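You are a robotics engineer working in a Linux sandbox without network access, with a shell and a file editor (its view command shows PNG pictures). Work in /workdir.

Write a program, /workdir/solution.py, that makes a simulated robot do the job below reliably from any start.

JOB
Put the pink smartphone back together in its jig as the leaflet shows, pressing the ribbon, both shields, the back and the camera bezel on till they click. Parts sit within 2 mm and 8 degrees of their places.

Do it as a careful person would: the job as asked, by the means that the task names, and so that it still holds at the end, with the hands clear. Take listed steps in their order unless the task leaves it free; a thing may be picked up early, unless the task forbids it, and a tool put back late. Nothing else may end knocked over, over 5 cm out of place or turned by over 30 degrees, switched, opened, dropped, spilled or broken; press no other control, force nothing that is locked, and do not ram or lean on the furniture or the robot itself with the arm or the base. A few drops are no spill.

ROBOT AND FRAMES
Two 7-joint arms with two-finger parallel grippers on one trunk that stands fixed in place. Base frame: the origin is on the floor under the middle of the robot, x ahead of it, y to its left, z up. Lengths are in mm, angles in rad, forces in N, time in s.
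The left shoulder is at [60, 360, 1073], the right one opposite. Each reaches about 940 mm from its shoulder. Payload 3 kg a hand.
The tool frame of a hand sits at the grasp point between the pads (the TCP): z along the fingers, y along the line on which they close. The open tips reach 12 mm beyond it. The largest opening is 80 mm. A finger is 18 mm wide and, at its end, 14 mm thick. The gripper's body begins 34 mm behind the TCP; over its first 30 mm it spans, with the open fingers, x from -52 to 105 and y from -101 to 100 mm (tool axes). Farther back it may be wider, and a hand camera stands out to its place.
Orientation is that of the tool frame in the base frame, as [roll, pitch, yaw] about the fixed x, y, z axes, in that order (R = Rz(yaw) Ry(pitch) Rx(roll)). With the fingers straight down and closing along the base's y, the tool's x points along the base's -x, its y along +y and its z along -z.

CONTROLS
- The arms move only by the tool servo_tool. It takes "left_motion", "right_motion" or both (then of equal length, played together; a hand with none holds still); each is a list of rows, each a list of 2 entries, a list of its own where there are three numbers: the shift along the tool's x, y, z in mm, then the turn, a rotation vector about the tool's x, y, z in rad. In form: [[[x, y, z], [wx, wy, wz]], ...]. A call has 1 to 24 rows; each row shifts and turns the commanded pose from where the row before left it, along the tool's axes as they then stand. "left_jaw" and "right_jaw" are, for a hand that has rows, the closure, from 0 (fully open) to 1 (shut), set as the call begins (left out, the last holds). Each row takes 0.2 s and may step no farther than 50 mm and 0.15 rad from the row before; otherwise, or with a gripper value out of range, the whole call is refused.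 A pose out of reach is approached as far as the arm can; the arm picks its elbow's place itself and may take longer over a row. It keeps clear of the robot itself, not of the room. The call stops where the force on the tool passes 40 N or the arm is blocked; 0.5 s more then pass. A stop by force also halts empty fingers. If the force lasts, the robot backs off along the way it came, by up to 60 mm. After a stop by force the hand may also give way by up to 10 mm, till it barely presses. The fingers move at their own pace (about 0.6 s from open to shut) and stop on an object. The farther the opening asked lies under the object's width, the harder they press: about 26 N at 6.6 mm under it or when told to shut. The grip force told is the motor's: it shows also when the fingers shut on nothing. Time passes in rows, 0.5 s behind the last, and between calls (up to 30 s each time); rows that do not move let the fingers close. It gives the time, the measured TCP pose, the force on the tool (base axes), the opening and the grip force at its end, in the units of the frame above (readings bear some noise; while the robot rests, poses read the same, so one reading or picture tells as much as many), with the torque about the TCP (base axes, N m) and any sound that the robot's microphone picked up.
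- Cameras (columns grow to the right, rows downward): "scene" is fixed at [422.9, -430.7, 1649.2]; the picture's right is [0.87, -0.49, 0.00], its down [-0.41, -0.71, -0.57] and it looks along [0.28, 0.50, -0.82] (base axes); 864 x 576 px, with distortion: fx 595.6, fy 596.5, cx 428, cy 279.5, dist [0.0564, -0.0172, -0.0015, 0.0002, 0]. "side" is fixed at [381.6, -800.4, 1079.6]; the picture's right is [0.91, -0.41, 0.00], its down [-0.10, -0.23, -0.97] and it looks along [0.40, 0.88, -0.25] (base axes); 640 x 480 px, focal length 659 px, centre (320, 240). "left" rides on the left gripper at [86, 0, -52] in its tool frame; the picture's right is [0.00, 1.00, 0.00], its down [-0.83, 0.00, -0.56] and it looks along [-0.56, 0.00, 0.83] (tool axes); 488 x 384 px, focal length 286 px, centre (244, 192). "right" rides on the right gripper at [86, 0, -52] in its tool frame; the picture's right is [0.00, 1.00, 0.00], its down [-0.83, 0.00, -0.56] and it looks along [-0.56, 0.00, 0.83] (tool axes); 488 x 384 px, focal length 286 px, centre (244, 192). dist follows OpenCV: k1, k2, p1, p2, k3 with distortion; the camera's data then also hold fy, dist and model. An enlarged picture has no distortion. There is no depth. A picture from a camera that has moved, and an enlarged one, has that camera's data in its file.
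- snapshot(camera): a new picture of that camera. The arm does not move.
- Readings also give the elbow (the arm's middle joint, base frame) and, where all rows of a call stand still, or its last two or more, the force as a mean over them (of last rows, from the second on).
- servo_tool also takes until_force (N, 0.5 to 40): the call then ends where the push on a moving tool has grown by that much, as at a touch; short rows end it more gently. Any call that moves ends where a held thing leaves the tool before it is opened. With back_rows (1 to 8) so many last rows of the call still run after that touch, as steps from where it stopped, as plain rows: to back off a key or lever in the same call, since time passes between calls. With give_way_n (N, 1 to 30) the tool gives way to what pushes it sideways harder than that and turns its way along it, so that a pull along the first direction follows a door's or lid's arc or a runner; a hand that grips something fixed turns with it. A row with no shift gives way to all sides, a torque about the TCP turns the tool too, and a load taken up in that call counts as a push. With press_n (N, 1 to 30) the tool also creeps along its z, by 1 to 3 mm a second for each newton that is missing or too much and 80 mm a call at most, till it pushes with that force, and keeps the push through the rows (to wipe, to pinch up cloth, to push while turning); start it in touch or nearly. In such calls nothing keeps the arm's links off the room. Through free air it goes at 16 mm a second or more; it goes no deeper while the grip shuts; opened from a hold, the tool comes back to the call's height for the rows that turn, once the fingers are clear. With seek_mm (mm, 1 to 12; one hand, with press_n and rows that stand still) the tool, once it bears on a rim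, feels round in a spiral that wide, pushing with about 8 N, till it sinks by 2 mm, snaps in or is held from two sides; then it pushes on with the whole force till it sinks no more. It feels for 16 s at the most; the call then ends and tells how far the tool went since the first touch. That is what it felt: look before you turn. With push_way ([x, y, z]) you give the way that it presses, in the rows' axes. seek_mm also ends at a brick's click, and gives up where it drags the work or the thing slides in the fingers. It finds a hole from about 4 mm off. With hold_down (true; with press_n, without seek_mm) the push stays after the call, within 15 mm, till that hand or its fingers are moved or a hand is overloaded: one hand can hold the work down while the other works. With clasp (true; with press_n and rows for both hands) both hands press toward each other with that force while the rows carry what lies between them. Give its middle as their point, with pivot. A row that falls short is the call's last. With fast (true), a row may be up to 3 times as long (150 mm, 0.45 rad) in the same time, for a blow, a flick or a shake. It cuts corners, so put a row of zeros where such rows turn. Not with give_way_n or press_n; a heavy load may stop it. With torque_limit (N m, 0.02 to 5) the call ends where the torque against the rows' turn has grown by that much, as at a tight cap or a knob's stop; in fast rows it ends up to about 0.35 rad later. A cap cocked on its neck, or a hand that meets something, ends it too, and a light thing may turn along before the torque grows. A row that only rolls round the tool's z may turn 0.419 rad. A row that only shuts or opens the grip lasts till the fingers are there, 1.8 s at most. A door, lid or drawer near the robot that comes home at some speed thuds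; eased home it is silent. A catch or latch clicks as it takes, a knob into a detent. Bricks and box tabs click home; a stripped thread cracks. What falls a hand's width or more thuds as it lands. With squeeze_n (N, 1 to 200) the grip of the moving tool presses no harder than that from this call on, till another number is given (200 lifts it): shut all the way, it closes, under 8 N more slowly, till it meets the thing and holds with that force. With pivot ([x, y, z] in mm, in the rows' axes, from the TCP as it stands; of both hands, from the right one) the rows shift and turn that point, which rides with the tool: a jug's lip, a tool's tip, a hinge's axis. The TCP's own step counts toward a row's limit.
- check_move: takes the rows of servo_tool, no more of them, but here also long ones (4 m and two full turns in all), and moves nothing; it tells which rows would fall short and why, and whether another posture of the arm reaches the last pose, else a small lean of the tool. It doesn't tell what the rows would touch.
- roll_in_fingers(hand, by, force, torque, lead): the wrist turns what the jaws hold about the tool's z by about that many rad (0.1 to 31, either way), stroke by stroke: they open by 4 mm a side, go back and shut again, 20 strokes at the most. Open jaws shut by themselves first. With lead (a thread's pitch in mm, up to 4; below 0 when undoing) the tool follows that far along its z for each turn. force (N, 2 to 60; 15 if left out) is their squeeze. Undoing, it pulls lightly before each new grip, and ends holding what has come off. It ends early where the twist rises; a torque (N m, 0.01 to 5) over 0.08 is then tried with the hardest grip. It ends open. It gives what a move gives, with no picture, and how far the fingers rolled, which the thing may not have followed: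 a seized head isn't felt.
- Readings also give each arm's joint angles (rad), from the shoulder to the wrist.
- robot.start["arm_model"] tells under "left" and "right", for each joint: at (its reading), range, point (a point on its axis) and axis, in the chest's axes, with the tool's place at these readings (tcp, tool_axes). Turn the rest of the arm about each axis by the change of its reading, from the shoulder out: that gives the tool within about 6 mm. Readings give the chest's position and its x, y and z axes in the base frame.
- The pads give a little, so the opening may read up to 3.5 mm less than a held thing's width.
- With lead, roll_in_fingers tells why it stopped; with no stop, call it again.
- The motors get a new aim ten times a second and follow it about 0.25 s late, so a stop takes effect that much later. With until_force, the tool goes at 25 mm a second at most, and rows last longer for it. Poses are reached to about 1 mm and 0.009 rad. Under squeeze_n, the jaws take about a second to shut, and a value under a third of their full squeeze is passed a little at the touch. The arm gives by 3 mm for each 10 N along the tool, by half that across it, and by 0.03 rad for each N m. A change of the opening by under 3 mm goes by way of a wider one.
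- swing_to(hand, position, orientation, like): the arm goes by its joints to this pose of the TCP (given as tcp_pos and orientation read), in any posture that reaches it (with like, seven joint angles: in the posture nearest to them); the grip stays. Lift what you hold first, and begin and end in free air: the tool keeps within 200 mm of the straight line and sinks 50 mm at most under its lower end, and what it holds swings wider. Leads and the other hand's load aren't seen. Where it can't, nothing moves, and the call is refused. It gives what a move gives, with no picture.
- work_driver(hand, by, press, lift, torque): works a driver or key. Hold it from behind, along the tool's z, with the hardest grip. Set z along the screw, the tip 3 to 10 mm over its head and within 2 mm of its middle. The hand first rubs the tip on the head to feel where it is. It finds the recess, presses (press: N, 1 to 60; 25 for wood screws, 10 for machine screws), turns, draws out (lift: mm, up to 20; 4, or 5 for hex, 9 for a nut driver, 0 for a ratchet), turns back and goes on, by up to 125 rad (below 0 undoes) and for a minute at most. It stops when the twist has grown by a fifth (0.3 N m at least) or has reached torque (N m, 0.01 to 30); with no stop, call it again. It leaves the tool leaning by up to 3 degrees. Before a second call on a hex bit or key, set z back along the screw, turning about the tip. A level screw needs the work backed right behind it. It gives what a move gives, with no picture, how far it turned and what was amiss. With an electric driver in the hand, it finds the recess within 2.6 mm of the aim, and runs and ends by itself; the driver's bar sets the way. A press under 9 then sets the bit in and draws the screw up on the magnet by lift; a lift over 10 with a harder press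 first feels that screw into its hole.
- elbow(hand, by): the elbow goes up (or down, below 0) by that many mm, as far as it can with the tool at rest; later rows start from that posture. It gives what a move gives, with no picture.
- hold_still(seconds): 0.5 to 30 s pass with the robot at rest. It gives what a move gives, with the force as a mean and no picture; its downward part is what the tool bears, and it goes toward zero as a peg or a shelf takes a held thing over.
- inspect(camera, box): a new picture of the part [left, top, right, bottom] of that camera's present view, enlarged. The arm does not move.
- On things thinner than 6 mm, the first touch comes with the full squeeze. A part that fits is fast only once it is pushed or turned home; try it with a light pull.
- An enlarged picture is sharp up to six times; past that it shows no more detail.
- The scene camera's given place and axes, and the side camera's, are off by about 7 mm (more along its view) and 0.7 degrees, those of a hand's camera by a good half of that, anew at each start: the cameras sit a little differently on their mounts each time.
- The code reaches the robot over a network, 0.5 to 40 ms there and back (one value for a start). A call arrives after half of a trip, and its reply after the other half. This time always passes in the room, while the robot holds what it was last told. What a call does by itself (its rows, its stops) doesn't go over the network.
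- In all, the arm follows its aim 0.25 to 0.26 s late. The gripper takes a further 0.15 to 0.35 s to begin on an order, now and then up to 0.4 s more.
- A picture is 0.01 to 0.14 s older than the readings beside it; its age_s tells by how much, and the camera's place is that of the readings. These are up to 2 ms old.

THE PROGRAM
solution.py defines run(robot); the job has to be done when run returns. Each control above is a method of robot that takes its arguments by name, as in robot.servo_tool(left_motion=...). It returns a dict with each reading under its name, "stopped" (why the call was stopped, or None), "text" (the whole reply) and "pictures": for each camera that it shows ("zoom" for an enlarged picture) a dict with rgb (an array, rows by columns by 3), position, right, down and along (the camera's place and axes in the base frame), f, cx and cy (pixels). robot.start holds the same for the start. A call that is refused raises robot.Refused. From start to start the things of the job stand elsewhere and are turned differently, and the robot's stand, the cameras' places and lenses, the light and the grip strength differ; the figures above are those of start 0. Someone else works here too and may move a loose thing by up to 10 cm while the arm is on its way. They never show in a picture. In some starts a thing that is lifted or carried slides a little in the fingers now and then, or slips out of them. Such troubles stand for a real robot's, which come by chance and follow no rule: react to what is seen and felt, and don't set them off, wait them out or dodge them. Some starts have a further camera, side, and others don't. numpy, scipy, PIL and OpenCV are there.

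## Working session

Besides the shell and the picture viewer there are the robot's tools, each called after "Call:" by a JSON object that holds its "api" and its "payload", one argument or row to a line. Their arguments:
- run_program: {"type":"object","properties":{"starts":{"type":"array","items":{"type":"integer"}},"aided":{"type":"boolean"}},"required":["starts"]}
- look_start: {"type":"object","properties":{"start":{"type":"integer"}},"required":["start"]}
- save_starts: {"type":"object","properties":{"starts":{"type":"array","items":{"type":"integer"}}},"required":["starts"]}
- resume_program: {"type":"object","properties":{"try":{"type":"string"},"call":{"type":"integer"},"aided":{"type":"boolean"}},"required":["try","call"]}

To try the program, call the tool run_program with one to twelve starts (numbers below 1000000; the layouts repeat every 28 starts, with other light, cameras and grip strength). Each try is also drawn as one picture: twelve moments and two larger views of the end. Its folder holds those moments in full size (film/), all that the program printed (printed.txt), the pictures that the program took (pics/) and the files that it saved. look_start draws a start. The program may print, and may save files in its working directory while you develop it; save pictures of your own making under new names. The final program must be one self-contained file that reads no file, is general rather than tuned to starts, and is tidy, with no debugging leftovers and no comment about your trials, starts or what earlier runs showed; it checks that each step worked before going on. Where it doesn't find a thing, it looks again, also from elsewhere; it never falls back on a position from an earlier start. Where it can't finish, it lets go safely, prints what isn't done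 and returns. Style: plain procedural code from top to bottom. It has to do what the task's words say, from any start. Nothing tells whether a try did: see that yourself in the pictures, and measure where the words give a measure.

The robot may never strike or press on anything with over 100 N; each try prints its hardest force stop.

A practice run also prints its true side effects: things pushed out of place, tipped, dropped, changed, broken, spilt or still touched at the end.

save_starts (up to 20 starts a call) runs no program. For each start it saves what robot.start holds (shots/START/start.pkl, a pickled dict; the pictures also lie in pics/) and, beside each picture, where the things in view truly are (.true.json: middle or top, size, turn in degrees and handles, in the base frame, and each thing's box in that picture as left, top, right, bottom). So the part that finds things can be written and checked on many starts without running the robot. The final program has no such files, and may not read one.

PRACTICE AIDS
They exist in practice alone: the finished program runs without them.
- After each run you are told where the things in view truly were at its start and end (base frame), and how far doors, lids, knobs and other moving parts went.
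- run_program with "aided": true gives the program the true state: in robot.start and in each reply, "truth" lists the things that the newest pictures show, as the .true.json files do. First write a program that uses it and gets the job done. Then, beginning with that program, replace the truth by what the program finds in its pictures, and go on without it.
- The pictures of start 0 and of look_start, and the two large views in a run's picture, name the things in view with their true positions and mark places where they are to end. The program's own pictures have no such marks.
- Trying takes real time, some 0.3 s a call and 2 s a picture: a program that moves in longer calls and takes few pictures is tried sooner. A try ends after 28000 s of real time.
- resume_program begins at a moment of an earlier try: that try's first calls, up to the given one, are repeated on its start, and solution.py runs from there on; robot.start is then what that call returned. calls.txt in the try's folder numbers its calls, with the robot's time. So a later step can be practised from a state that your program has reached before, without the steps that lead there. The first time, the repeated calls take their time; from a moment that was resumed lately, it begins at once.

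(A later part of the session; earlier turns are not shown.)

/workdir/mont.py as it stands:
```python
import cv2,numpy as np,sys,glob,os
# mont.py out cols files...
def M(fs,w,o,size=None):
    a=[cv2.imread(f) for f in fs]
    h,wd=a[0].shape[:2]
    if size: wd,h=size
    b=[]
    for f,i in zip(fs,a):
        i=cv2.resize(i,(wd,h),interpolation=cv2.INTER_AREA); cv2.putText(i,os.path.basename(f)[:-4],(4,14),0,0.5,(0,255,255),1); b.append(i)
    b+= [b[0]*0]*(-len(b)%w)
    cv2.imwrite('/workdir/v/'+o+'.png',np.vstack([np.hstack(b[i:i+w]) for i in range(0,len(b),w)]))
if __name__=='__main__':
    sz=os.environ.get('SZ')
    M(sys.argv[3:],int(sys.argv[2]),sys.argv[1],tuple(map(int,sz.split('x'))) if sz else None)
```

Call:
{"api": "run_program", "payload": {
  "starts": [1,0,5,14],
  "aided": true
}}

```text
start 1: the program ran to its end; ended at 323 s after 221 calls; force stops 2, the hardest at 40 N; side effects: pr jig was pushed out of place; picture: runs/030_start1/film.png
truly, at the start (base frame, mm): blue logic board middle [756.0, 283.0, 754.0], turned -90.0 degrees; green socket board middle [755.0, 219.0, 754.0], turned -90.0 degrees; loudspeaker module middle [755.0, 165.0, 755.0], turned -90.0 degrees; large silver camera middle [694.0, 289.0, 756.0], turned -90.0 degrees; gold wide camera middle [694.0, 231.0, 756.0], turned -90.0 degrees; small black camera middle [693.0, 173.0, 755.0], turned -90.0 degrees; red earpiece middle [638.0, 290.0, 755.0], turned -90.0 degrees; coin motor middle [638.0, 231.0, 755.0], turned -90.0 degrees; silver flat battery middle [811.0, -158.0, 755.0], turned -91.0 degrees; orange ribbon strip middle [795.0, -234.0, 753.0], turned -91.0 degrees; steel upper shield middle [717.0, -156.0, 755.0], turned -91.0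 degrees; black lower shield middle [674.0, -219.0, 755.0], turned -91.0 degrees; pink back shell middle [760.0, -317.0, 756.0], turned -91.0 degrees; camera bezel middle [637.0, 174.0, 754.0], turned -90.0 degrees; white sorting board middle [694.0, 231.0, 746.0], turned -90.0 degrees; teal sorting board middle [751.0, -235.0, 748.0], turned -91.0 degrees
truly, at the end (base frame, mm): blue logic board middle [703.0, -29.0, 758.0], turned -90.0 degrees; green socket board middle [760.0, 211.0, 754.0], turned -90.0 degrees; loudspeaker module middle [760.0, 157.0, 755.0], turned -90.0 degrees; large silver camera middle [703.0, 199.0, 749.0], turned -72.0 degrees; gold wide camera middle [707.0, 0.0, 760.0], turned -90.0 degrees; red earpiece middle [642.0, 281.0, 755.0], turned -90.0 degrees; coin motor middle [642.0, 230.0, 748.0], turned 92.0 degrees; silver flat battery middle [811.0, -158.0, 755.0], turned -91.0 degrees; orange ribbon strip middle [795.0, -234.0, 753.0], turned -91.0 degrees; steel upper shield middle [717.0, -156.0, 755.0], turned -91.0 degrees; black lower shield middle [674.0, -219.0, 755.0], turned -91.0 degrees; pink back shell middle [760.0, -317.0, 756.0], turned -91.0 degrees; camera bezel middle [643.0, 163.0, 754.0], turned -90.0 degrees; white sorting board middle [700.0, 219.0, 746.0], turned -90.0 degrees; teal sorting board middle [751.0, -235.0, 748.0], turned -91.0 degrees; pink phone chassis middle [666.0, -21.0, 757.0], turned -90.0 degrees
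Stopped: the silver camera will not go into its place
Not fitted: silver camera, earpiece, black camera, socket board, loudspeaker, coin motor, battery, ribbon, lower shield, upper shield, back, bezel
calls 221 pics 64 silver:stopped in row 10 (left h silver:find silver:find silver:find silver:find silver:find silver:find

start 0: the program ran to its end; ended at 571 s after 419 calls; force stops 3, the hardest at 40 N; side effects: pr jig was pushed out of place; picture: runs/030_start0/film.png
truly, at the start (base frame, mm): blue logic board middle [818.0, 368.0, 754.0], turned -111.0 degrees; green socket board middle [795.0, 309.0, 754.0], turned -111.0 degrees; loudspeaker module middle [775.0, 258.0, 755.0], turned -111.0 degrees; large silver camera middle [762.0, 397.0, 756.0], turned -111.0 degrees; gold wide camera middle [741.0, 342.0, 756.0], turned -111.0 degrees; small black camera middle [720.0, 288.0, 755.0], turned -111.0 degrees; red earpiece middle [710.0, 417.0, 755.0], turned -111.0 degrees; coin motor middle [689.0, 363.0, 755.0], turned -111.0 degrees; silver flat battery middle [837.0, -162.0, 755.0], turned -64.0 degrees; orange ribbon strip middle [858.0, -236.0, 753.0], turned -64.0 degrees; steel upper shield middle [753.0, -203.0, 755.0], turned -64.0 degrees; black lower shield middle [743.0, -279.0, 755.0], turned -64.0 degrees; pink back shell middle [864.0, -327.0, 756.0], turned -64.0 degrees; camera bezel middle [668.0, 309.0, 754.0], turned -111.0 degrees; white sorting board middle [741.0, 342.0, 746.0], turned -111.0 degrees; pink phone chassis middle [815.0, 80.0, 757.0], turned -90.0 degrees
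truly, at the end (base frame, mm): blue logic board middle [760.0, 71.0, 758.0], turned -91.0 degrees; green socket board middle [795.0, 309.0, 754.0], turned -111.0 degrees; loudspeaker module middle [775.0, 258.0, 755.0], turned -111.0 degrees; large silver camera middle [780.0, 99.0, 760.0], turned -91.0 degrees; gold wide camera middle [765.0, 100.0, 760.0], turned -91.0 degrees; small black camera middle [722.0, 288.0, 755.0], turned -111.0 degrees; red earpiece middle [783.0, 77.0, 759.0], turned -91.0 degrees; coin motor middle [689.0, 363.0, 755.0], turned -111.0 degrees; silver flat battery middle [837.0, -162.0, 755.0], turned -64.0 degrees; orange ribbon strip middle [858.0, -236.0, 753.0], turned -64.0 degrees; steel upper shield middle [753.0, -203.0, 755.0], turned -64.0 degrees; black lower shield middle [743.0, -279.0, 755.0], turned -64.0 degrees; pink back shell middle [864.0, -327.0, 756.0], turned -64.0 degrees; camera bezel middle [668.0, 309.0, 754.0], turned -111.0 degrees; white sorting board middle [741.0, 342.0, 746.0], turned -111.0 degrees; pink phone chassis middle [723.0, 79.0, 757.0], turned -91.0 degrees
Stopped: the black camera will not go into its place
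Not fitted: black camera, socket board, loudspeaker, coin motor, battery, ribbon, lower shield, upper shield, back, bezel
calls 419 pics 107 silver:nudge earpie:put_down earpie:find black :put_down black :find black :put_down black :find black :put_down black :find black :put_down black :find black :put_down black :find black :put_down black :find black :put_down

start 5: the program ran to its end; ended at 567 s after 409 calls; force stops 2, the hardest at 40 N; side effects: pr jig was pushed out of place; picture: runs/030_start5/film.png
truly, at the start (base frame, mm): blue logic board middle [777.0, 418.0, 754.0], turned -91.0 degrees; green socket board middle [776.0, 354.0, 754.0], turned -91.0 degrees; loudspeaker module middle [775.0, 300.0, 755.0], turned -91.0 degrees; large silver camera middle [715.0, 425.0, 756.0], turned -91.0 degrees; gold wide camera middle [714.0, 367.0, 756.0], turned -91.0 degrees; small black camera middle [713.0, 309.0, 755.0], turned -91.0 degrees; red earpiece middle [659.0, 426.0, 755.0], turned -91.0 degrees; coin motor middle [658.0, 368.0, 755.0], turned -91.0 degrees; silver flat battery middle [817.0, -98.0, 755.0], turned -98.0 degrees; orange ribbon strip middle [793.0, -171.0, 753.0], turned -98.0 degrees; steel upper shield middle [724.0, -84.0, 755.0], turned -98.0 degrees; black lower shield middle [674.0, -142.0, 755.0], turned -98.0 degrees; pink back shell middle [747.0, -249.0, 756.0], turned -98.0 degrees; camera bezel middle [657.0, 310.0, 754.0], turned -91.0 degrees; white sorting board middle [714.0, 367.0, 746.0], turned -91.0 degrees
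truly, at the end (base frame, mm): blue logic board middle [785.0, 70.0, 758.0], turned -91.0 degrees; green socket board middle [776.0, 353.0, 754.0], turned -91.0 degrees; loudspeaker module middle [775.0, 299.0, 755.0], turned -91.0 degrees; large silver camera middle [805.0, 98.0, 760.0], turned -91.0 degrees; gold wide camera middle [790.0, 98.0, 760.0], turned -91.0 degrees; small black camera middle [720.0, 307.0, 750.0], turned -90.0 degrees; red earpiece middle [808.0, 77.0, 759.0], turned -91.0 degrees; coin motor middle [658.0, 367.0, 755.0], turned -91.0 degrees; silver flat battery middle [817.0, -98.0, 755.0], turned -98.0 degrees; orange ribbon strip middle [793.0, -171.0, 753.0], turned -98.0 degrees; steel upper shield middle [724.0, -84.0, 755.0], turned -98.0 degrees; black lower shield middle [674.0, -142.0, 755.0], turned -98.0 degrees; pink back shell middle [747.0, -249.0, 756.0], turned -98.0 degrees; camera bezel middle [657.0, 309.0, 754.0], turned -91.0 degrees; white sorting board middle [714.0, 366.0, 746.0], turned -91.0 degrees; teal sorting board middle [749.0, -167.0, 748.0], turned -98.0 degrees
Stopped: the black camera is not to be found
Not fitted: black camera, socket board, loudspeaker, coin motor, battery, ribbon, lower shield, upper shield, back, bezel
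calls 409 pics 118 earpie:find black :put_down black :find black :put_down black :find black :put_down black :find black :put_down black :find black :put_down black :find

start 14: the program ran to its end; ended at 531 s after 384 calls; force stops 3, the hardest at 40 N; side effects: pr jig was pushed out of place; picture: runs/030_start14/film.png
truly, at the start (base frame, mm): blue logic board middle [885.0, 458.0, 754.0], turned -88.0 degrees; green socket board middle [887.0, 394.0, 754.0], turned -88.0 degrees; loudspeaker module middle [889.0, 340.0, 755.0], turned -88.0 degrees; large silver camera middle [823.0, 462.0, 756.0], turned -88.0 degrees; gold wide camera middle [825.0, 404.0, 756.0], turned -88.0 degrees; silver flat battery middle [745.0, -8.0, 755.0], turned -80.0 degrees; orange ribbon strip middle [744.0, -85.0, 753.0], turned -80.0 degrees; steel upper shield middle [652.0, -24.0, 755.0], turned -80.0 degrees; black lower shield middle [621.0, -94.0, 755.0], turned -80.0 degrees; pink back shell middle [724.0, -174.0, 756.0], turned -80.0 degrees; camera bezel middle [770.0, 344.0, 754.0], turned -88.0 degrees; teal sorting board middle [701.0, -95.0, 748.0], turned -80.0 degrees
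truly, at the end (base frame, mm): blue logic board middle [711.0, 119.0, 758.0], turned -91.0 degrees; green socket board middle [887.0, 394.0, 754.0], turned -88.0 degrees; loudspeaker module middle [889.0, 340.0, 755.0], turned -88.0 degrees; large silver camera middle [731.0, 148.0, 760.0], turned -90.0 degrees; gold wide camera middle [716.0, 148.0, 760.0], turned -91.0 degrees; red earpiece middle [734.0, 126.0, 759.0], turned -91.0 degrees; silver flat battery middle [745.0, -8.0, 755.0], turned -80.0 degrees; orange ribbon strip middle [744.0, -85.0, 753.0], turned -80.0 degrees; steel upper shield middle [652.0, -24.0, 755.0], turned -80.0 degrees; black lower shield middle [621.0, -94.0, 755.0], turned -80.0 degrees; pink back shell middle [724.0, -174.0, 756.0], turned -80.0 degrees; camera bezel middle [770.0, 344.0, 754.0], turned -88.0 degrees; pink phone chassis middle [674.0, 127.0, 757.0], turned -90.0 degrees; aluminium phone jig middle [674.0, 128.0, 749.0], turned -90.0 degrees; teal sorting board middle [701.0, -95.0, 748.0], turned -80.0 degrees; white sorting board middle [825.0, 404.0, 746.0], turned -88.0 degrees
Stopped: the black camera is not to be found
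Not fitted: black camera, socket board, loudspeaker, coin motor, battery, ribbon, lower shield, upper shield, back, bezel
calls 384 pics 120 gold c:put_down gold c:find earpie:put_down earpie:find black :put_down black :find black :put_down black :find black :put_down black :find
```

```bash
cd /workdir && head -62 runs/030_start1/log.txt | cut -c1-210; tail -12 runs/030_start1/log.txt | cut -c1-210
```

```text
  14 c4  spot_phone left <763.4 -22.0 759.0 y0.0> 0.00
  35 c17 . lsq 42 0.78
  35 c17  calibrate right [-1.58 2.17 1.85 | -0.2 0.3 -0.1] <765.0 -20.4 758.8 y-0.0>
  37 c19 . sight_phone n007 [-0.05 -0.00 -0.10 | 0.0 -0.0 -0.0] 1.00
  52 c26 .. sight_phone n008 [0.10 -0.11 -0.85 | -0.0 0.2 -0.1] 0.99
  52 c26 . find_phone right <637.3 -21.9 758.8 y0.1> 127.71
  52 c26  pull_jig right <637.3 -21.9 758.8 y0.1> 127.71
  74 c40 . lsq 42 0.90
  74 c40  calibrate left [-0.75 -1.41 8.52 | -0.0 0.1 -0.3] <637.3 -21.7 759.0 y-0.0>
  79 c45  survey 750 290
  79 c45  == logic board
  79 c45 .. sightings <755.5 282.6 753.0 y0.0>
  83 c47 ... recognise n019 (<755.8 282.8 752.8 y-0.5> 1.00) None
  85 c50 ... measure n020 (<755.8 282.9 752.8 y-0.5> 0.95)
  85 c50 .. examine (<755.9 283.0 753.0 y-0.5> 40 0.98)
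  88 c53 .. settle 2 [-0.49 0.24 0.42 | 0.3 -0.4 -0.1] 
  93 c56 . grasp [0.31 0.08 0.63 | -0.1 -0.3 -0.1] w 39.30 11.00 0.90
  96 c58 .. sight_phone n022 [-0.10 0.22 -0.01 | 0.0 0.0 -0.0] 1.00
  98 c60 .. sight_held n023 ([0.02 -0.00 0.01 | -0.0 0.1 -0.0] at [-2.82 -1.12 9.91 | -0.3 -0.0 -0.2]) 0.94
  98 c60 .. sight_phone n023 [0.13 0.04 0.03 | -0.0 -0.0 0.0] 1.00
 102 c63 .. settle 3 [-0.14 0.21 -0.48 | 0.2 -0.2 -0.2] 
 102 c64 .. sight_held n024 ([-0.01 -0.00 0.01 | -0.0 0.0 -0.0] at [-0.08 0.27 4.32 | 0.1 -0.2 -0.2]) 0.95
 102 c64 .. sight_phone n024 [0.05 -0.12 -0.03 | -0.0 0.0 0.0] 0.99
 106 c68 .. settle 4 [-0.21 0.11 -0.38 | 0.2 -0.2 -0.2] 
 106 c69 .. sight_held n025 ([0.00 0.00 0.01 | -0.0 0.0 -0.0] at [-0.14 0.22 4.46 | 0.1 -0.2 -0.2]) 0.95
 106 c69 .. sight_phone n025 [0.01 0.06 0.02 | 0.0 0.0 0.0] 0.98
 109 c71 . deliver True
 111 c73 ... sight_phone n026 [0.24 -0.05 -0.03 | -0.0 0.0 0.0] 1.00
 113 c75 ... sight_phone n027 [-0.23 0.08 0.07 | 0.0 -0.0 0.0] 1.00
 113 c75 ... measure n027 (<675.0 -29.2 757.1 y-0.0> 0.93)
 113 c75 .. inspect_place [0.06 0.29 0.05 | 0.1 0.0 -0.1]
 113 c75 . seat True
 113 c75  fit None
 113 c75  == gold camera
 113 c75 .. sightings <693.4 231.4 753.0 y0.0> <693.4 289.7 753.0 y0.0> <692.8 174.9 753.0 y0.0>
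 119 c77 ... recognise n028 (<693.5 231.2 752.9 y-0.9> 0.72) None
 121 c80 ... measure n029 (<693.6 231.2 753.3 y0.2 t0.7> 0.78)
 121 c80 .. examine (<693.3 231.2 753.0 y0.2> 10 0.85)
 127 c86 .. settle 5 [0.27 0.38 0.40 | -0.1 0.1 -0.1] 
 132 c89 . grasp [-0.53 0.08 0.25 | -0.0 -0.0 -0.0] w 8.80 23.50 0.81
 134 c91 .. sight_phone n031 [-0.32 -0.11 0.02 | -0.0 0.0 -0.0] 0.97
 136 c93 .. sight_held n032 ([0.03 -0.01 -0.00 | -0.0 -0.2 0.0] at [1.58 -0.89 6.67 | -0.1 -0.1 0.3]) 0.75
 136 c93 .. sight_phone n032 [0.28 0.25 -0.10 | 0.0 0.0 0.0] 1.00
 143 c99 .. settle 6 [0.16 -0.18 0.50 | -0.1 -0.1 0.2] 
 143 c100 .. sight_held n033 ([0.02 -0.01 -0.00 | 0.0 -0.1 0.0] at [0.13 -0.13 3.22 | -0.1 -0.3 0.2]) 0.76
 143 c100 .. sight_phone n033 [-0.19 -0.13 0.05 | 0.0 -0.0 -0.0] 1.00
 148 c105 .. settle 5 [0.16 0.16 0.23 | -0.1 -0.3 0.3] 
 148 c106 .. sight_held n034 ([0.01 0.00 -0.00 | 0.0 -0.1 0.0] at [0.17 0.17 2.95 | -0.1 -0.4 0.2]) 0.76
 148 c106 .. sight_phone n034 [0.03 0.08 -0.02 | -0.0 0.0 0.0] 1.00
 151 c108 . deliver True
 153 c110 ... sight_phone n035 [0.21 0.08 -0.01 | -0.0 0.0 -0.0] 0.95
 155 c112 ... sight_phone n036 [-0.15 -0.26 -0.00 | -0.0 -0.0 0.0] 1.00
 155 c112 ... measure n036 (<679.5 -0.4 757.1 y-1.7> 0.83)
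 155 c112 .. inspect_place [0.17 0.15 0.14 | -0.3 0.2 -1.7]
 155 c112 . seat True
 155 c112  fit None
 155 c112  == silver camera
 155 c112 .. sightings <692.7 175.2 753.0 y0.0> <693.7 289.4 753.0 y77.1> <753.5 174.0 753.0 y51.4>
 160 c114 ... recognise n037 (<693.0 174.1 740.7 y90.9> 0.40) None
 160 c114 .. examine None
 162 c116 ... recognise n038 (<693.9 289.3 753.1 y0.4> 0.81) None
 164 c119 ... measure n039 (<693.9 289.2 753.2 y1.8 t0.5> 0.79)
 288 c201 . find_phone right <641.8 -21.4 758.8 y0.1> 127.71
 289 c203 .. sight_phone n060 [0.09 0.08 0.01 | 0.0 0.0 -0.0] 0.98
 289 c203 . find_phone right <641.9 -21.4 758.8 y0.1> 123.32
 298 c206 . !  stopped in row 8 (right hand): the force on the tool passed its limit at 40 N (the reading <564.1 -19.1 757.4 y0.0> w 50.00 F (0.40 0.10 -0.50)
 304 c210 .. sight_phone n061 [0.47 0.15 -0.03 | -0.0 -0.0 0.0] 1.00
 304 c210 . find_phone right <661.6 -21.2 758.8 y0.2> 123.32
 306 c212 .. sight_phone n062 [-0.07 0.17 0.03 | -0.0 0.0 0.0] 0.99
 306 c212 . find_phone right <661.5 -21.0 758.8 y0.2> 103.62
 314 c215 . !  stopped in row 5 (right hand): the force on the tool passed its limit at 40 N (the reading <568.6 -21.6 758.1 y0.1> w 49.50 F (0.10 -0.50 0.50)
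 319 c219 .. sight_phone n063 [-0.11 -0.07 -0.04 | 0.0 -0.0 -0.0] 0.98
 319 c219 . find_phone right <665.5 -21.1 758.8 y0.2> 103.62
 319 c219  push_jig_back right <665.5 -21.1 758.8 y0.2> 99.62
```

```bash
cd /workdir && sed -n '63,100p' runs/030_start1/log.txt | cut -c1-200; grep -n "!" runs/030_start{0,5,14}/log.txt | cut -c1-220; grep -B1 "deliver False" runs/030_start{0,5,14}/log.txt | grep -v deliver | cut -c1-150 | grep -v '^--' | head -20
```

```text
 164 c119 .. examine (<693.7 289.3 753.0 y1.6> 12 0.78)
 169 c123 .. settle 3 [0.40 0.16 -0.17 | -0.1 0.1 -0.1] 
 173 c126 . grasp [-0.57 0.10 -0.30 | -0.0 0.0 0.0] w 11.20 14.00 0.75
 176 c127 ... !  stopped in row 10 (left hand): the held thing left the tool; the commanded pose is now the <698.4 67.3 796.3 y0.3 t13.7> w 7.90 F (0.50 -2.30 -1.60)
 176 c127 .. travel stopped in row 10 (left hand): the held thing left the tool; the commanded pose is now the measured one <698.1 30.3 796.4 y-0.0 t14.3> <698.4 67.3 796.3 y0.3 t13.7> (-0.05 0.88 0.5
 176 c127 . deliver False
 179 c130 ... recognise n041 (<671.4 36.9 753.2 y90.1> 0.23) None
 179 c130 .. examine None
 183 c135 .. survey 694.41 67.33
 183 c135 .. sightings <693.0 172.6 753.0 y51.4> <697.5 205.3 753.0 y51.4> <581.0 1.2 753.0 y0.0>
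 187 c137 ... recognise n046 (<698.0 207.2 746.8 y14.8> 0.90) None
 189 c140 ... measure n047 (<698.0 207.5 746.3 y16.4 t0.7> 0.83)
 189 c140 .. examine (<697.9 207.5 746.3 y19.6> 12 0.79)
 192 c141 .. !  stopped in row 7 (left hand): the force on the tool changed by as much as was asked; the c <700.9 209.6 767.0 y19.0 t14.7> w 25.90 F (-1.60 -0.40 0.70)
 198 c144 . grasp False w 21.60 0.00 0.79
 200 c146 ... recognise n048 (<698.5 206.5 746.3 y14.8> 0.74) None
 203 c149 ... measure n049 (<698.6 206.6 746.9 y17.0 t1.7> 0.78)
 203 c149 .. examine (<698.5 206.5 746.9 y19.6> 12 0.80)
 206 c151 .. !  stopped in row 2 (left hand): the force on the tool changed by as much as was asked; the c <701.3 206.9 766.2 y19.9 t14.4> w 25.90 F (0.10 -1.10 -0.40)
 212 c154 . grasp False w 22.50 0.00 0.80
 214 c156 ... recognise n050 (<698.3 204.9 742.3 y17.9> 0.77) None
 217 c159 ... measure n051 (<699.0 205.1 746.1 y17.2 t0.9> 0.79)
 217 c159 .. examine (<699.0 205.1 746.1 y19.8> 12 0.79)
 219 c160 .. !  stopped in row 7 (left hand): the force on the tool changed by as much as was asked; the c <702.2 205.7 766.4 y19.2 t14.1> w 26.40 F (0.00 0.00 0.60)
 225 c163 . grasp False w 22.00 0.00 0.79
 227 c165 ... recognise n052 (<700.6 202.1 746.1 y108.9 t0.5> 0.72) None
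 230 c168 ... measure n053 (<700.6 202.3 746.1 y17.0 t1.1> 0.81)
 230 c168 .. examine (<700.6 202.2 746.1 y20.0> 12 0.72)
 232 c169 .. !  stopped in row 7 (left hand): the force on the tool changed by as much as was asked; the c <703.7 202.5 766.7 y19.5 t14.7> w 26.10 F (-0.20 -0.40 -0.20)
 239 c172 . grasp False w 22.00 0.10 0.72
 241 c174 ... recognise n054 (<700.5 201.0 742.2 y18.2> 0.76) None
 244 c177 ... measure n055 (<701.1 201.2 745.6 y18.7 t3.4> 0.78)
 244 c177 .. examine (<701.1 200.8 745.6 y20.1> 12 0.77)
 246 c178 .. !  stopped in row 7 (left hand): the force on the tool changed by as much as was asked; the c <703.9 201.2 766.4 y19.9 t14.3> w 26.20 F (0.00 -0.10 -0.30)
 253 c181 . grasp False w 22.10 0.00 0.77
 255 c183 ... recognise n056 (<702.3 199.4 746.4 y18.7 t0.6> 0.71) None
 258 c186 ... measure n057 (<702.2 199.5 745.8 y16.6 t1.1> 0.80)
 258 c186 .. examine (<702.2 199.4 745.8 y20.0> 12 0.70)
runs/030_start0/log.txt:78: 218 c160 ... !  stopped in row 6 (left hand): the force on the tool changed by as much as was asked; the c <751.8 102.4 777.6 y2.6 t14.3> w 0.00 F (-0.90 0.00 0.50)
runs/030_start0/log.txt:97: 254 c183 .. !  stopped in row 14 (left hand): the force on the tool changed by as much as was asked; the  <713.7 416.9 767.2 y-21.2 t14.4> w 13.70 F (-0.50 -0.40 -0.40)
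runs/030_start0/log.txt:131: 316 c232 .. !  stopped in row 15 (left hand): the force on the tool changed by as much as was asked; the  <723.2 285.2 767.3 y-21.2 t14.4> w 7.30 F (-0.60 0.10 0.60)
runs/030_start0/log.txt:142: 342 c250 .. !  stopped in row 15 (left hand): the force on the tool changed by as much as was asked; the  <724.5 285.8 767.4 y-21.1 t14.2> w 7.60 F (0.30 0.60 0.50)
runs/030_start0/log.txt:156: 379 c281 .. !  stopped in row 14 (left hand): the force on the tool changed by as much as was asked; the  <724.9 287.3 767.4 y-20.8 t14.2> w 7.50 F (-0.60 0.70 0.20)
runs/030_start0/log.txt:170: 407 c302 .. !  stopped in row 15 (left hand): the force on the tool changed by as much as was asked; the  <725.1 288.1 767.9 y-20.9 t14.4> w 7.40 F (0.20 -0.70 -0.20)
runs/030_start0/log.txt:184: 458 c346 .. !  stopped in row 15 (left hand): the force on the tool changed by as much as was asked; the  <725.5 286.5 767.5 y-21.4 t14.4> w 7.70 F (0.50 0.10 -1.50)
runs/030_start0/log.txt:198: 489 c370 .. !  stopped in row 14 (left hand): the force on the tool changed by as much as was asked; the  <725.8 286.4 767.4 y-20.9 t14.3> w 7.70 F (-0.60 -0.40 -0.10)
runs/030_start0/log.txt:209: 514 c388 .. !  stopped in row 13 (left hand): the force on the tool changed by as much as was asked; the  <724.9 286.9 767.8 y-21.0 t14.4> w 7.50 F (-0.50 0.30 0.20)
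runs/030_start0/log.txt:213: 529 c395 . !  stopped in row 7 (left hand): the force on the tool passed its limit at 40 N (the readings <602.2 78.6 755.5 y-0.2> w 50.50 F (0.00 1.20 0.30)
runs/030_start0/log.txt:218: 546 c404 . !  stopped in row 8 (left hand): the force on the tool passed its limit at 40 N (the readings <622.3 79.3 757.1 y-0.6> w 50.00 F (-1.20 1.60 1.10)
runs/030_start0/log.txt:223: 561 c413 . !  stopped in row 5 (left hand): the force on the tool passed its limit at 40 N (the readings <625.7 79.7 756.9 y-0.6> w 50.20 F (-0.60 -0.90 0.00)
runs/030_start5/log.txt:116: 326 c234 .. !  stopped in row 13 (left hand): the force on the tool changed by as much as was asked; the  <718.4 308.2 767.4 y-0.7 t14.2> w 7.10 F (0.30 -1.30 0.30)
runs/030_start5/log.txt:130: 354 c256 .. !  stopped in row 14 (left hand): the force on the tool changed by as much as was asked; the  <717.5 307.8 766.7 y-1.0 t14.1> w 7.30 F (-0.10 0.60 -0.20)
runs/030_start5/log.txt:141: 388 c283 .. !  stopped in row 14 (left hand): the force on the tool changed by as much as was asked; the  <719.0 306.8 766.9 y-1.6 t14.1> w 7.30 F (0.20 0.10 0.70)
runs/030_start5/log.txt:152: 417 c305 .. !  stopped in row 14 (left hand): the force on the tool changed by as much as was asked; the  <718.9 306.8 766.8 y-1.7 t14.2> w 7.50 F (-0.70 -0.30 0.30)
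runs/030_start5/log.txt:163: 443 c324 .. !  stopped in row 14 (left hand): the force on the tool changed by as much as was asked; the  <719.9 307.2 767.7 y-1.4 t14.3> w 7.10 F (0.90 -0.60 -0.50)
runs/030_start5/log.txt:204: 525 c386 . !  stopped in row 9 (left hand): the force on the tool passed its limit at 40 N (the readings <612.3 77.5 757.7 y-0.2> w 49.80 F (0.50 0.20 0.10)
runs/030_start5/log.txt:209: 541 c395 . !  stopped in row 6 (left hand): the force on the tool changed by as much as was asked; the c <622.7 80.4 756.5 y-0.5> w 50.00 F (0.40 0.10 0.20)
runs/030_start5/log.txt:214: 558 c404 . !  stopped in row 9 (left hand): the force on the tool passed its limit at 40 N (the readings <650.1 76.7 755.2 y-0.7> w 50.50 F (-1.50 0.20 0.30)
runs/030_start14/log.txt:5:  37 c19 . !  stopped in row 6 (left hand): the force on the tool changed by as much as was asked; the c <749.9 129.5 768.7 y-0.1 t20.0> w 80.20 F (1.00 0.60 -0.60)
runs/030_start14/log.txt:52: 190 c132 .. !  stopped in row 13 (left hand): the force on the tool changed by as much as was asked; the  <828.0 404.7 768.1 y1.9 t14.4> w 8.90 F (-0.20 0.30 0.10)
runs/030_start14/log.txt:103: 286 c201 .. !  stopped in row 14 (left hand): the force on the tool changed by as much as was asked; the  <770.1 458.6 767.1 y1.9 t14.3> w 13.50 F (-0.10 -0.30 -0.10)
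runs/030_start14/log.txt:137: 350 c251 .. !  stopped in row 14 (left hand): the force on the tool changed by as much as was asked; the  <828.1 347.2 767.1 y1.5 t14.0> w 7.70 F (-0.40 0.20 0.70)
runs/030_start14/log.txt:148: 381 c275 .. !  stopped in row 13 (left hand): the force on the tool changed by as much as was asked; the  <828.3 348.7 767.1 y1.5 t14.1> w 6.90 F (0.30 0.00 0.20)
runs/030_start14/log.txt:159: 411 c298 .. !  stopped in row 13 (left hand): the force on the tool changed by as much as was asked; the  <827.3 349.9 767.6 y1.5 t14.3> w 7.30 F (-0.20 -0.50 0.00)
runs/030_start14/log.txt:200: 490 c360 . !  stopped in row 7 (left hand): the force on the tool passed its limit at 40 N (the readings <549.6 128.5 756.7 y0.0> w 49.90 F (-0.50 -0.80 -0.30)
runs/030_start14/log.txt:205: 506 c369 . !  stopped in row 9 (left hand): the force on the tool passed its limit at 40 N (the readings <572.2 128.7 754.6 y0.1> w 50.00 F (-0.30 -0.70 -0.20)
runs/030_start14/log.txt:210: 522 c378 . !  stopped in row 5 (left hand): the force on the tool passed its limit at 40 N (the readings <577.1 125.0 756.1 y-0.3> w 50.30 F (-0.90 -0.50 -1.40)
runs/030_start0/log.txt- 247 c181 .. sight_phone n052 [0.00 0.00 -0.00 | -0.0 -0.0 0.0] 0.51
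runs/030_start0/log.txt- 310 c230 .. sight_phone n066 [-0.00 0.00 0.00 | 0.0 -0.0 0.0] 0.00
runs/030_start0/log.txt- 336 c248 .. sight_phone n071 [-0.00 0.00 0.00 | 0.0 -0.0 0.0] 0.00
runs/030_start0/log.txt- 374 c279 .. sight_phone n077 [0.00 0.00 0.00 | -0.0 -0.0 0.0] 0.00
runs/030_start0/log.txt- 401 c300 .. sight_phone n083 [0.00 0.00 0.00 | -0.0 0.0 -0.0] 0.00
runs/030_start0/log.txt- 452 c344 .. sight_phone n089 [0.00 0.00 0.00 | -0.0 0.0 -0.0] 0.00
runs/030_start0/log.txt- 484 c368 .. sight_phone n095 [0.00 -0.00 0.00 | -0.0 -0.0 0.0] 0.00
runs/030_start0/log.txt- 509 c386 .. sight_phone n100 [0.00 -0.00 0.00 | 0.0 -0.0 -0.0] 0.00
runs/030_start5/log.txt- 320 c232 .. sight_phone n058 [0.00 0.00 0.00 | -0.0 -0.0 0.0] 0.00
runs/030_start5/log.txt- 348 c254 .. sight_phone n064 [-0.00 -0.00 0.00 | -0.0 -0.0 0.0] 0.00
runs/030_start5/log.txt- 382 c281 .. sight_phone n069 [0.00 0.00 0.00 | -0.0 -0.0 -0.0] 0.41
runs/030_start5/log.txt- 411 c303 .. sight_phone n074 [0.00 0.00 0.00 | -0.0 0.0 0.0] 0.00
runs/030_start5/log.txt- 436 c322 .. sight_phone n079 [0.00 0.00 0.00 | -0.0 0.0 -0.0] 0.00
runs/030_start14/log.txt- 184 c130 .. sight_phone n035 [-0.00 -0.00 0.00 | -0.0 -0.0 -0.0] 0.45
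runs/030_start14/log.txt- 279 c199 .. sight_phone n056 [-0.00 0.00 0.00 | 0.0 0.0 -0.0] 0.53
runs/030_start14/log.txt- 344 c249 .. sight_phone n071 [0.00 0.00 -0.00 | -0.0 -0.0 -0.0] 0.00
runs/030_start14/log.txt- 375 c273 .. sight_phone n076 [-0.00 0.00 0.00 | 0.0 -0.0 -0.0] 0.44
runs/030_start14/log.txt- 405 c296 .. sight_phone n081 [-0.00 -0.00 0.00 | 0.0 0.0 0.0] 0.54
```

View /workdir/runs/030_start1/film.png

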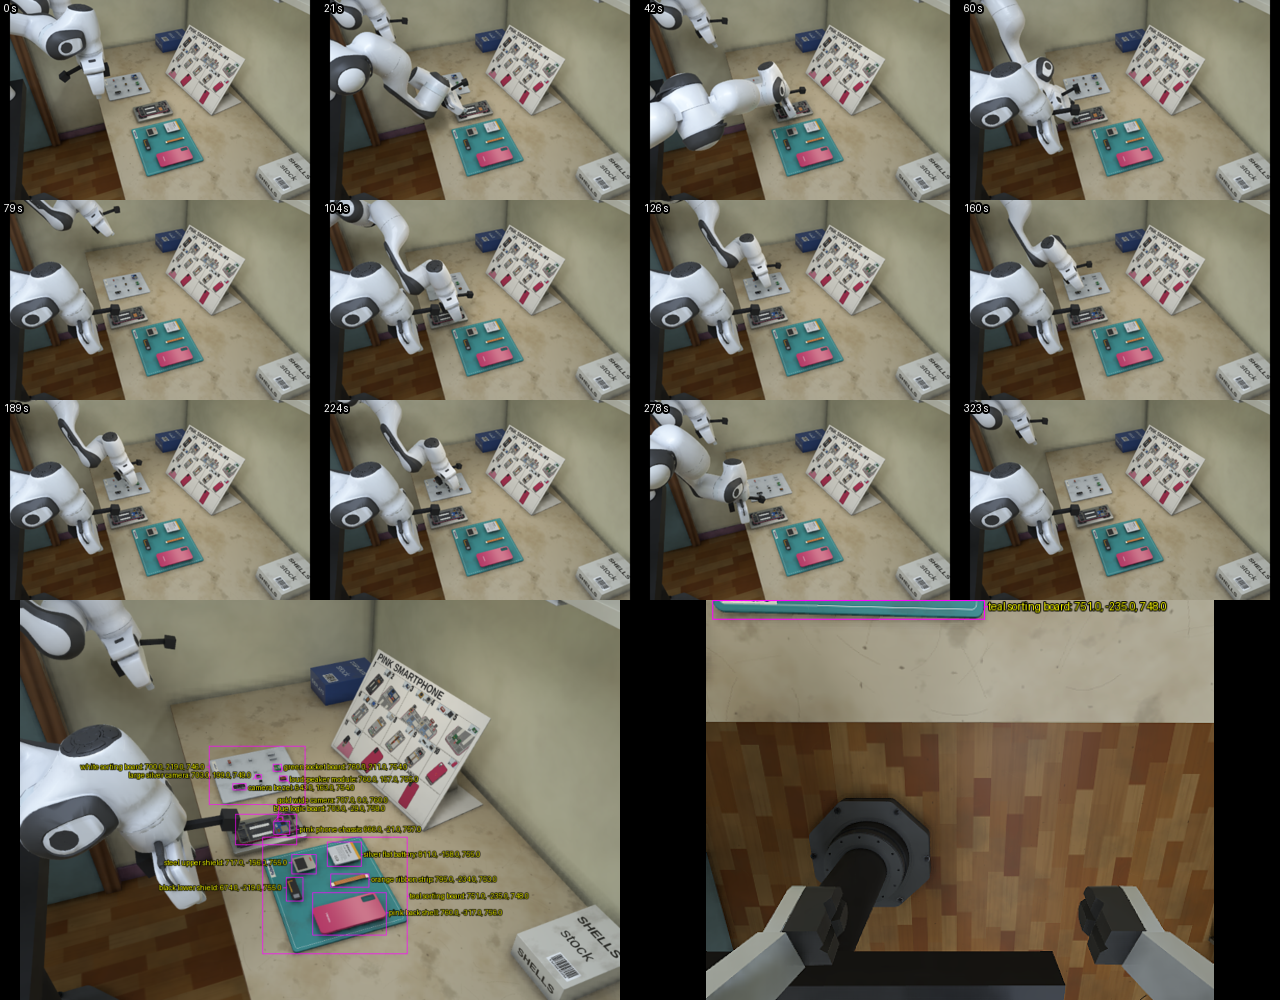

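```bash
cd /workdir && sed -n '74,84p' runs/030_start0/log.txt | cut -c1-170; grep -n -A32 "== earpiece" runs/030_start5/log.txt | cut -c1-170 | tail -28; grep -h "inspect_place" runs/030_start*/log.txt | cut -c1-100; ls runs/030_start0 | grep jpg | sed -n '42,52p;64,68p' | tr '\n' ' '
```

```text
 209 c156 ... sight_phone n045 [-0.22 -0.08 0.01 | 0.0 -0.0 0.0] 0.93
 209 c156 ... measure n045 (<746.4 101.1 758.2 y2.3 t11.6> 0.83)
 209 c156 .. inspect_place [1.20 0.01 1.23 | 0.8 -11.6 2.5]
 217 c159 ... settle 1 [-0.30 0.35 -0.42 | -0.1 -0.4 -0.2] 
 218 c160 ... !  stopped in row 6 (left hand): the force on the tool changed by as much as was asked; the c <751.8 102.4 777.6 y2.6 t14.3> w 0.00 F (-0.90 0.00 0.50)
 222 c162 .. nudge None
 224 c164 ... sight_phone n046 [-0.05 0.10 0.00 | 0.0 0.0 0.0] 0.91
 226 c166 ... sight_phone n047 [-0.17 0.01 -0.00 | -0.0 -0.0 -0.0] 0.85
 226 c166 ... measure n047 (<744.7 101.2 757.2 y-0.2 t2.8> 0.88)
 226 c166 .. inspect_place [-0.28 -0.06 0.19 | 2.7 -0.7 -0.1]
 226 c166 . seat True
78- 203 c142 ... reachable <658.9 429.1 792.4 y89.3 t14.3> <658.9 429.1 767.4 y89.3 t14.3> <749.2 80.4 771.2 y89.8 t14.3>
79- 203 c143 ... reachable <658.8 426.3 793.3 y89.2 t25.8> <658.8 426.3 768.3 y89.2 t25.8> <749.2 77.6 772.0 y89.8 t25.8>
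80- 203 c144 ... reachable <658.8 422.6 792.4 y-90.7 t14.3> <658.8 422.6 767.4 y-90.7 t14.3> <749.2 73.9 771.2 y-90.2 t14.3>
81- 203 c145 ... reachable <658.8 425.5 793.3 y-90.6 t25.8> <658.8 425.5 768.3 y-90.6 t25.8> <749.2 76.8 772.0 y-90.2 t25.8>
82- 209 c148 ... travel out of reach <655.6 425.9 789.4 y179.3 t14.5> <633.1 427.1 801.6 y71.7 t22.7> (0.46 0.93 -0.65 1.56 -2.85 -0.58 1.09)
83- 209 c149 ... measure n045 (<658.5 425.9 752.8 y-0.6 t1.5> 0.76)
84- 209 c149 .. examine (<658.4 425.8 752.7 y-0.7> 14 0.98)
85- 251 c187 .. settle 37 [60.29 -6.79 -17.79 | -19.8 -19.7 34.1] 
86- 258 c190 . grasp False w 23.80 0.10 0.98
87- 263 c192 ... recognise n046 (<658.8 425.8 753.1 y-0.7> 1.00) None
88- 266 c195 ... measure n047 (<658.7 425.9 752.9 y-0.4 t1.5> 0.91)
89- 266 c195 .. examine (<658.7 426.0 752.7 y-1.0> 14 1.00)
90- 269 c197 .. settle 1 [0.06 0.13 0.48 | 0.1 -0.1 -0.1] 
91- 274 c200 . grasp [-0.23 0.03 0.33 | -0.0 -0.0 -0.0] w 13.20 10.40 1.00
92- 277 c202 .. sight_phone n049 [0.17 0.28 0.03 | -0.0 -0.0 -0.0] 0.97
93- 280 c204 .. sight_held n050 ([0.04 0.01 -0.38 | 0.0 0.4 0.0] at [-1.42 -0.00 9.25 | 0.0 -0.0 0.1]) 0.64
94- 280 c204 .. sight_phone n050 [-0.19 -0.07 -0.02 | 0.0 0.0 -0.0] 0.56
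95- 285 c209 .. settle 5 [0.07 0.12 -0.16 | 0.0 -0.1 0.1] 
96- 285 c210 .. sight_held n051 ([0.00 0.00 0.00 | -0.0 0.1 -0.0] at [0.02 0.25 5.09 | 0.0 0.0 0.1]) 1.00
97- 285 c210 .. sight_phone n051 [-0.01 0.00 -0.01 | 0.0 0.0 -0.0] 0.62
98- 288 c212 . deliver True
99- 290 c214 ... sight_phone n052 [0.03 -0.11 0.01 | -0.0 -0.0 0.0] 1.00
100- 292 c216 ... sight_phone n053 [0.20 0.00 -0.02 | 0.0 0.0 0.0] 1.00
101- 292 c216 ... measure n053 (<749.1 77.3 756.8 y0.1 t7.7> 0.79)
102- 292 c216 .. inspect_place [-0.29 0.04 0.12 | -1.3 7.6 0.4]
103- 292 c216 . seat True
104- 292 c216  fit None
105- 292 c216  == black camera
 128 c86 .. inspect_place [0.07 -0.19 0.05 | -0.1 -0.1 -0.1]
 158 c109 .. inspect_place [-0.01 0.41 0.19 | 0.8 0.5 -0.8]
 209 c156 .. inspect_place [1.20 0.01 1.23 | 0.8 -11.6 2.5]
 226 c166 .. inspect_place [-0.28 -0.06 0.19 | 2.7 -0.7 -0.1]
 290 c214 .. inspect_place [-0.22 -0.46 0.02 | -2.9 1.0 0.9]
 113 c75 .. inspect_place [0.06 0.29 0.05 | 0.1 0.0 -0.1]
 155 c112 .. inspect_place [0.17 0.15 0.14 | -0.3 0.2 -1.7]
 162 c114 .. inspect_place [0.25 0.11 0.01 | 0.2 0.2 -0.3]
 221 c158 .. inspect_place [-0.09 0.48 -0.13 | 6.0 2.0 -0.4]
 258 c184 .. inspect_place [0.06 0.48 0.18 | 1.9 -0.1 -2.9]
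 319 c230 .. inspect_place [-0.46 -0.41 0.01 | -1.6 10.9 -0.9]
 122 c79 .. inspect_place [0.13 0.09 -0.03 | 0.2 0.2 -0.1]
 161 c111 .. inspect_place [-0.08 0.51 0.16 | 7.0 2.4 0.0]
 196 c137 .. inspect_place [0.11 0.31 0.14 | 1.9 0.1 -3.0]
 292 c216 .. inspect_place [-0.29 0.04 0.12 | -1.3 7.6 0.4]
n041_silver_deliver.jpg n042_silver_deliver.jpg n043_silver_deliver.jpg n044_silver_inspect.jpg n045_silver_inspect.jpg n046_silver_inspect.jpg n047_silver_inspect.jpg n048_earpie_examine.jpg n049_earpie_examine.jpg n050_earpie_grasp.jpg n051_earpie_deliver.jpg n063_blackc_grasp.jpg n064_blackc_deliver.jpg n065_blackc_deliver.jpg n066_blackc_deliver.jpg n067_blackc_examine.jpg 
```

```bash
cd /workdir && sed -n '60,74p' runs/030_start0/log.txt | cut -c1-150; sed -n '72,78p' runs/030_start5/log.txt | cut -c1-200; SZ=366x288 python3 mont.py a 4 runs/030_start0/n04[0-7]*.jpg runs/030_start0/n06[3-6]*.jpg
```

```text
 165 c116 .. examine (<762.3 396.5 753.0 y-19.6> 12 0.80)
 169 c119 .. settle 2 [-0.33 -0.22 -0.15 | -0.3 -0.1 0.2] 
 174 c122 . grasp [0.46 -0.02 -0.02 | -0.0 -0.1 -0.0] w 11.60 10.20 0.83
 177 c124 .. sight_phone n040 [0.17 0.35 -0.02 | 0.0 0.0 -0.0] 1.00
 179 c126 .. sight_held n041 ([-0.01 -0.01 -0.00 | -0.0 -0.1 -0.0] at [-1.05 0.36 7.99 | 0.2 -0.3 0.2]) 0.74
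 179 c126 .. sight_phone n041 [-0.14 -0.02 0.03 | -0.0 -0.0 0.0] 0.69
 187 c134 .. settle 8 [0.23 -0.10 -0.23 | 0.2 -0.3 0.2] 
 187 c135 .. sight_held n042 ([0.01 -0.00 -0.00 | -0.0 -0.1 -0.0] at [0.31 -0.16 2.56 | 0.2 -0.4 0.2]) 0.75
 187 c135 .. sight_phone n042 [-0.01 -0.20 -0.01 | -0.0 0.0 -0.0] 0.82
 202 c149 .. settle 14 [0.09 0.14 -0.11 | -0.2 -0.2 0.2] 
 202 c150 .. sight_held n043 ([0.01 0.00 -0.00 | -0.0 -0.1 -0.0] at [0.06 0.11 2.88 | -0.2 -0.3 0.2]) 0.76
 202 c150 .. sight_phone n043 [0.14 0.00 -0.01 | -0.0 0.0 0.0] 0.63
 205 c152 . deliver True
 207 c154 ... sight_phone n044 [0.09 0.07 0.00 | -0.0 -0.0 0.0] 0.79
 209 c156 ... sight_phone n045 [-0.22 -0.08 0.01 | 0.0 -0.0 0.0] 0.93
 196 c137  fit None
 196 c137  == earpiece
 196 c137 .. sightings <659.2 426.0 752.7 y0.0> <767.1 407.9 752.7 y0.0>
 203 c139 ... recognise n044 (<658.8 425.9 753.0 y-0.7> 1.00) None
 203 c140 ... reachable <662.1 425.9 792.4 y-0.7 t14.2> <662.1 425.9 767.4 y-0.7 t14.2> <752.5 77.2 771.2 y-0.2 t14.3>
 203 c141 ... reachable <659.2 425.9 793.3 y-0.7 t25.6> <659.2 425.9 768.3 y-0.7 t25.6> <749.6 77.2 772.0 y-0.2 t25.8>
 203 c142 ... reachable <658.9 429.1 792.4 y89.3 t14.3> <658.9 429.1 767.4 y89.3 t14.3> <749.2 80.4 771.2 y89.8 t14.3>
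```

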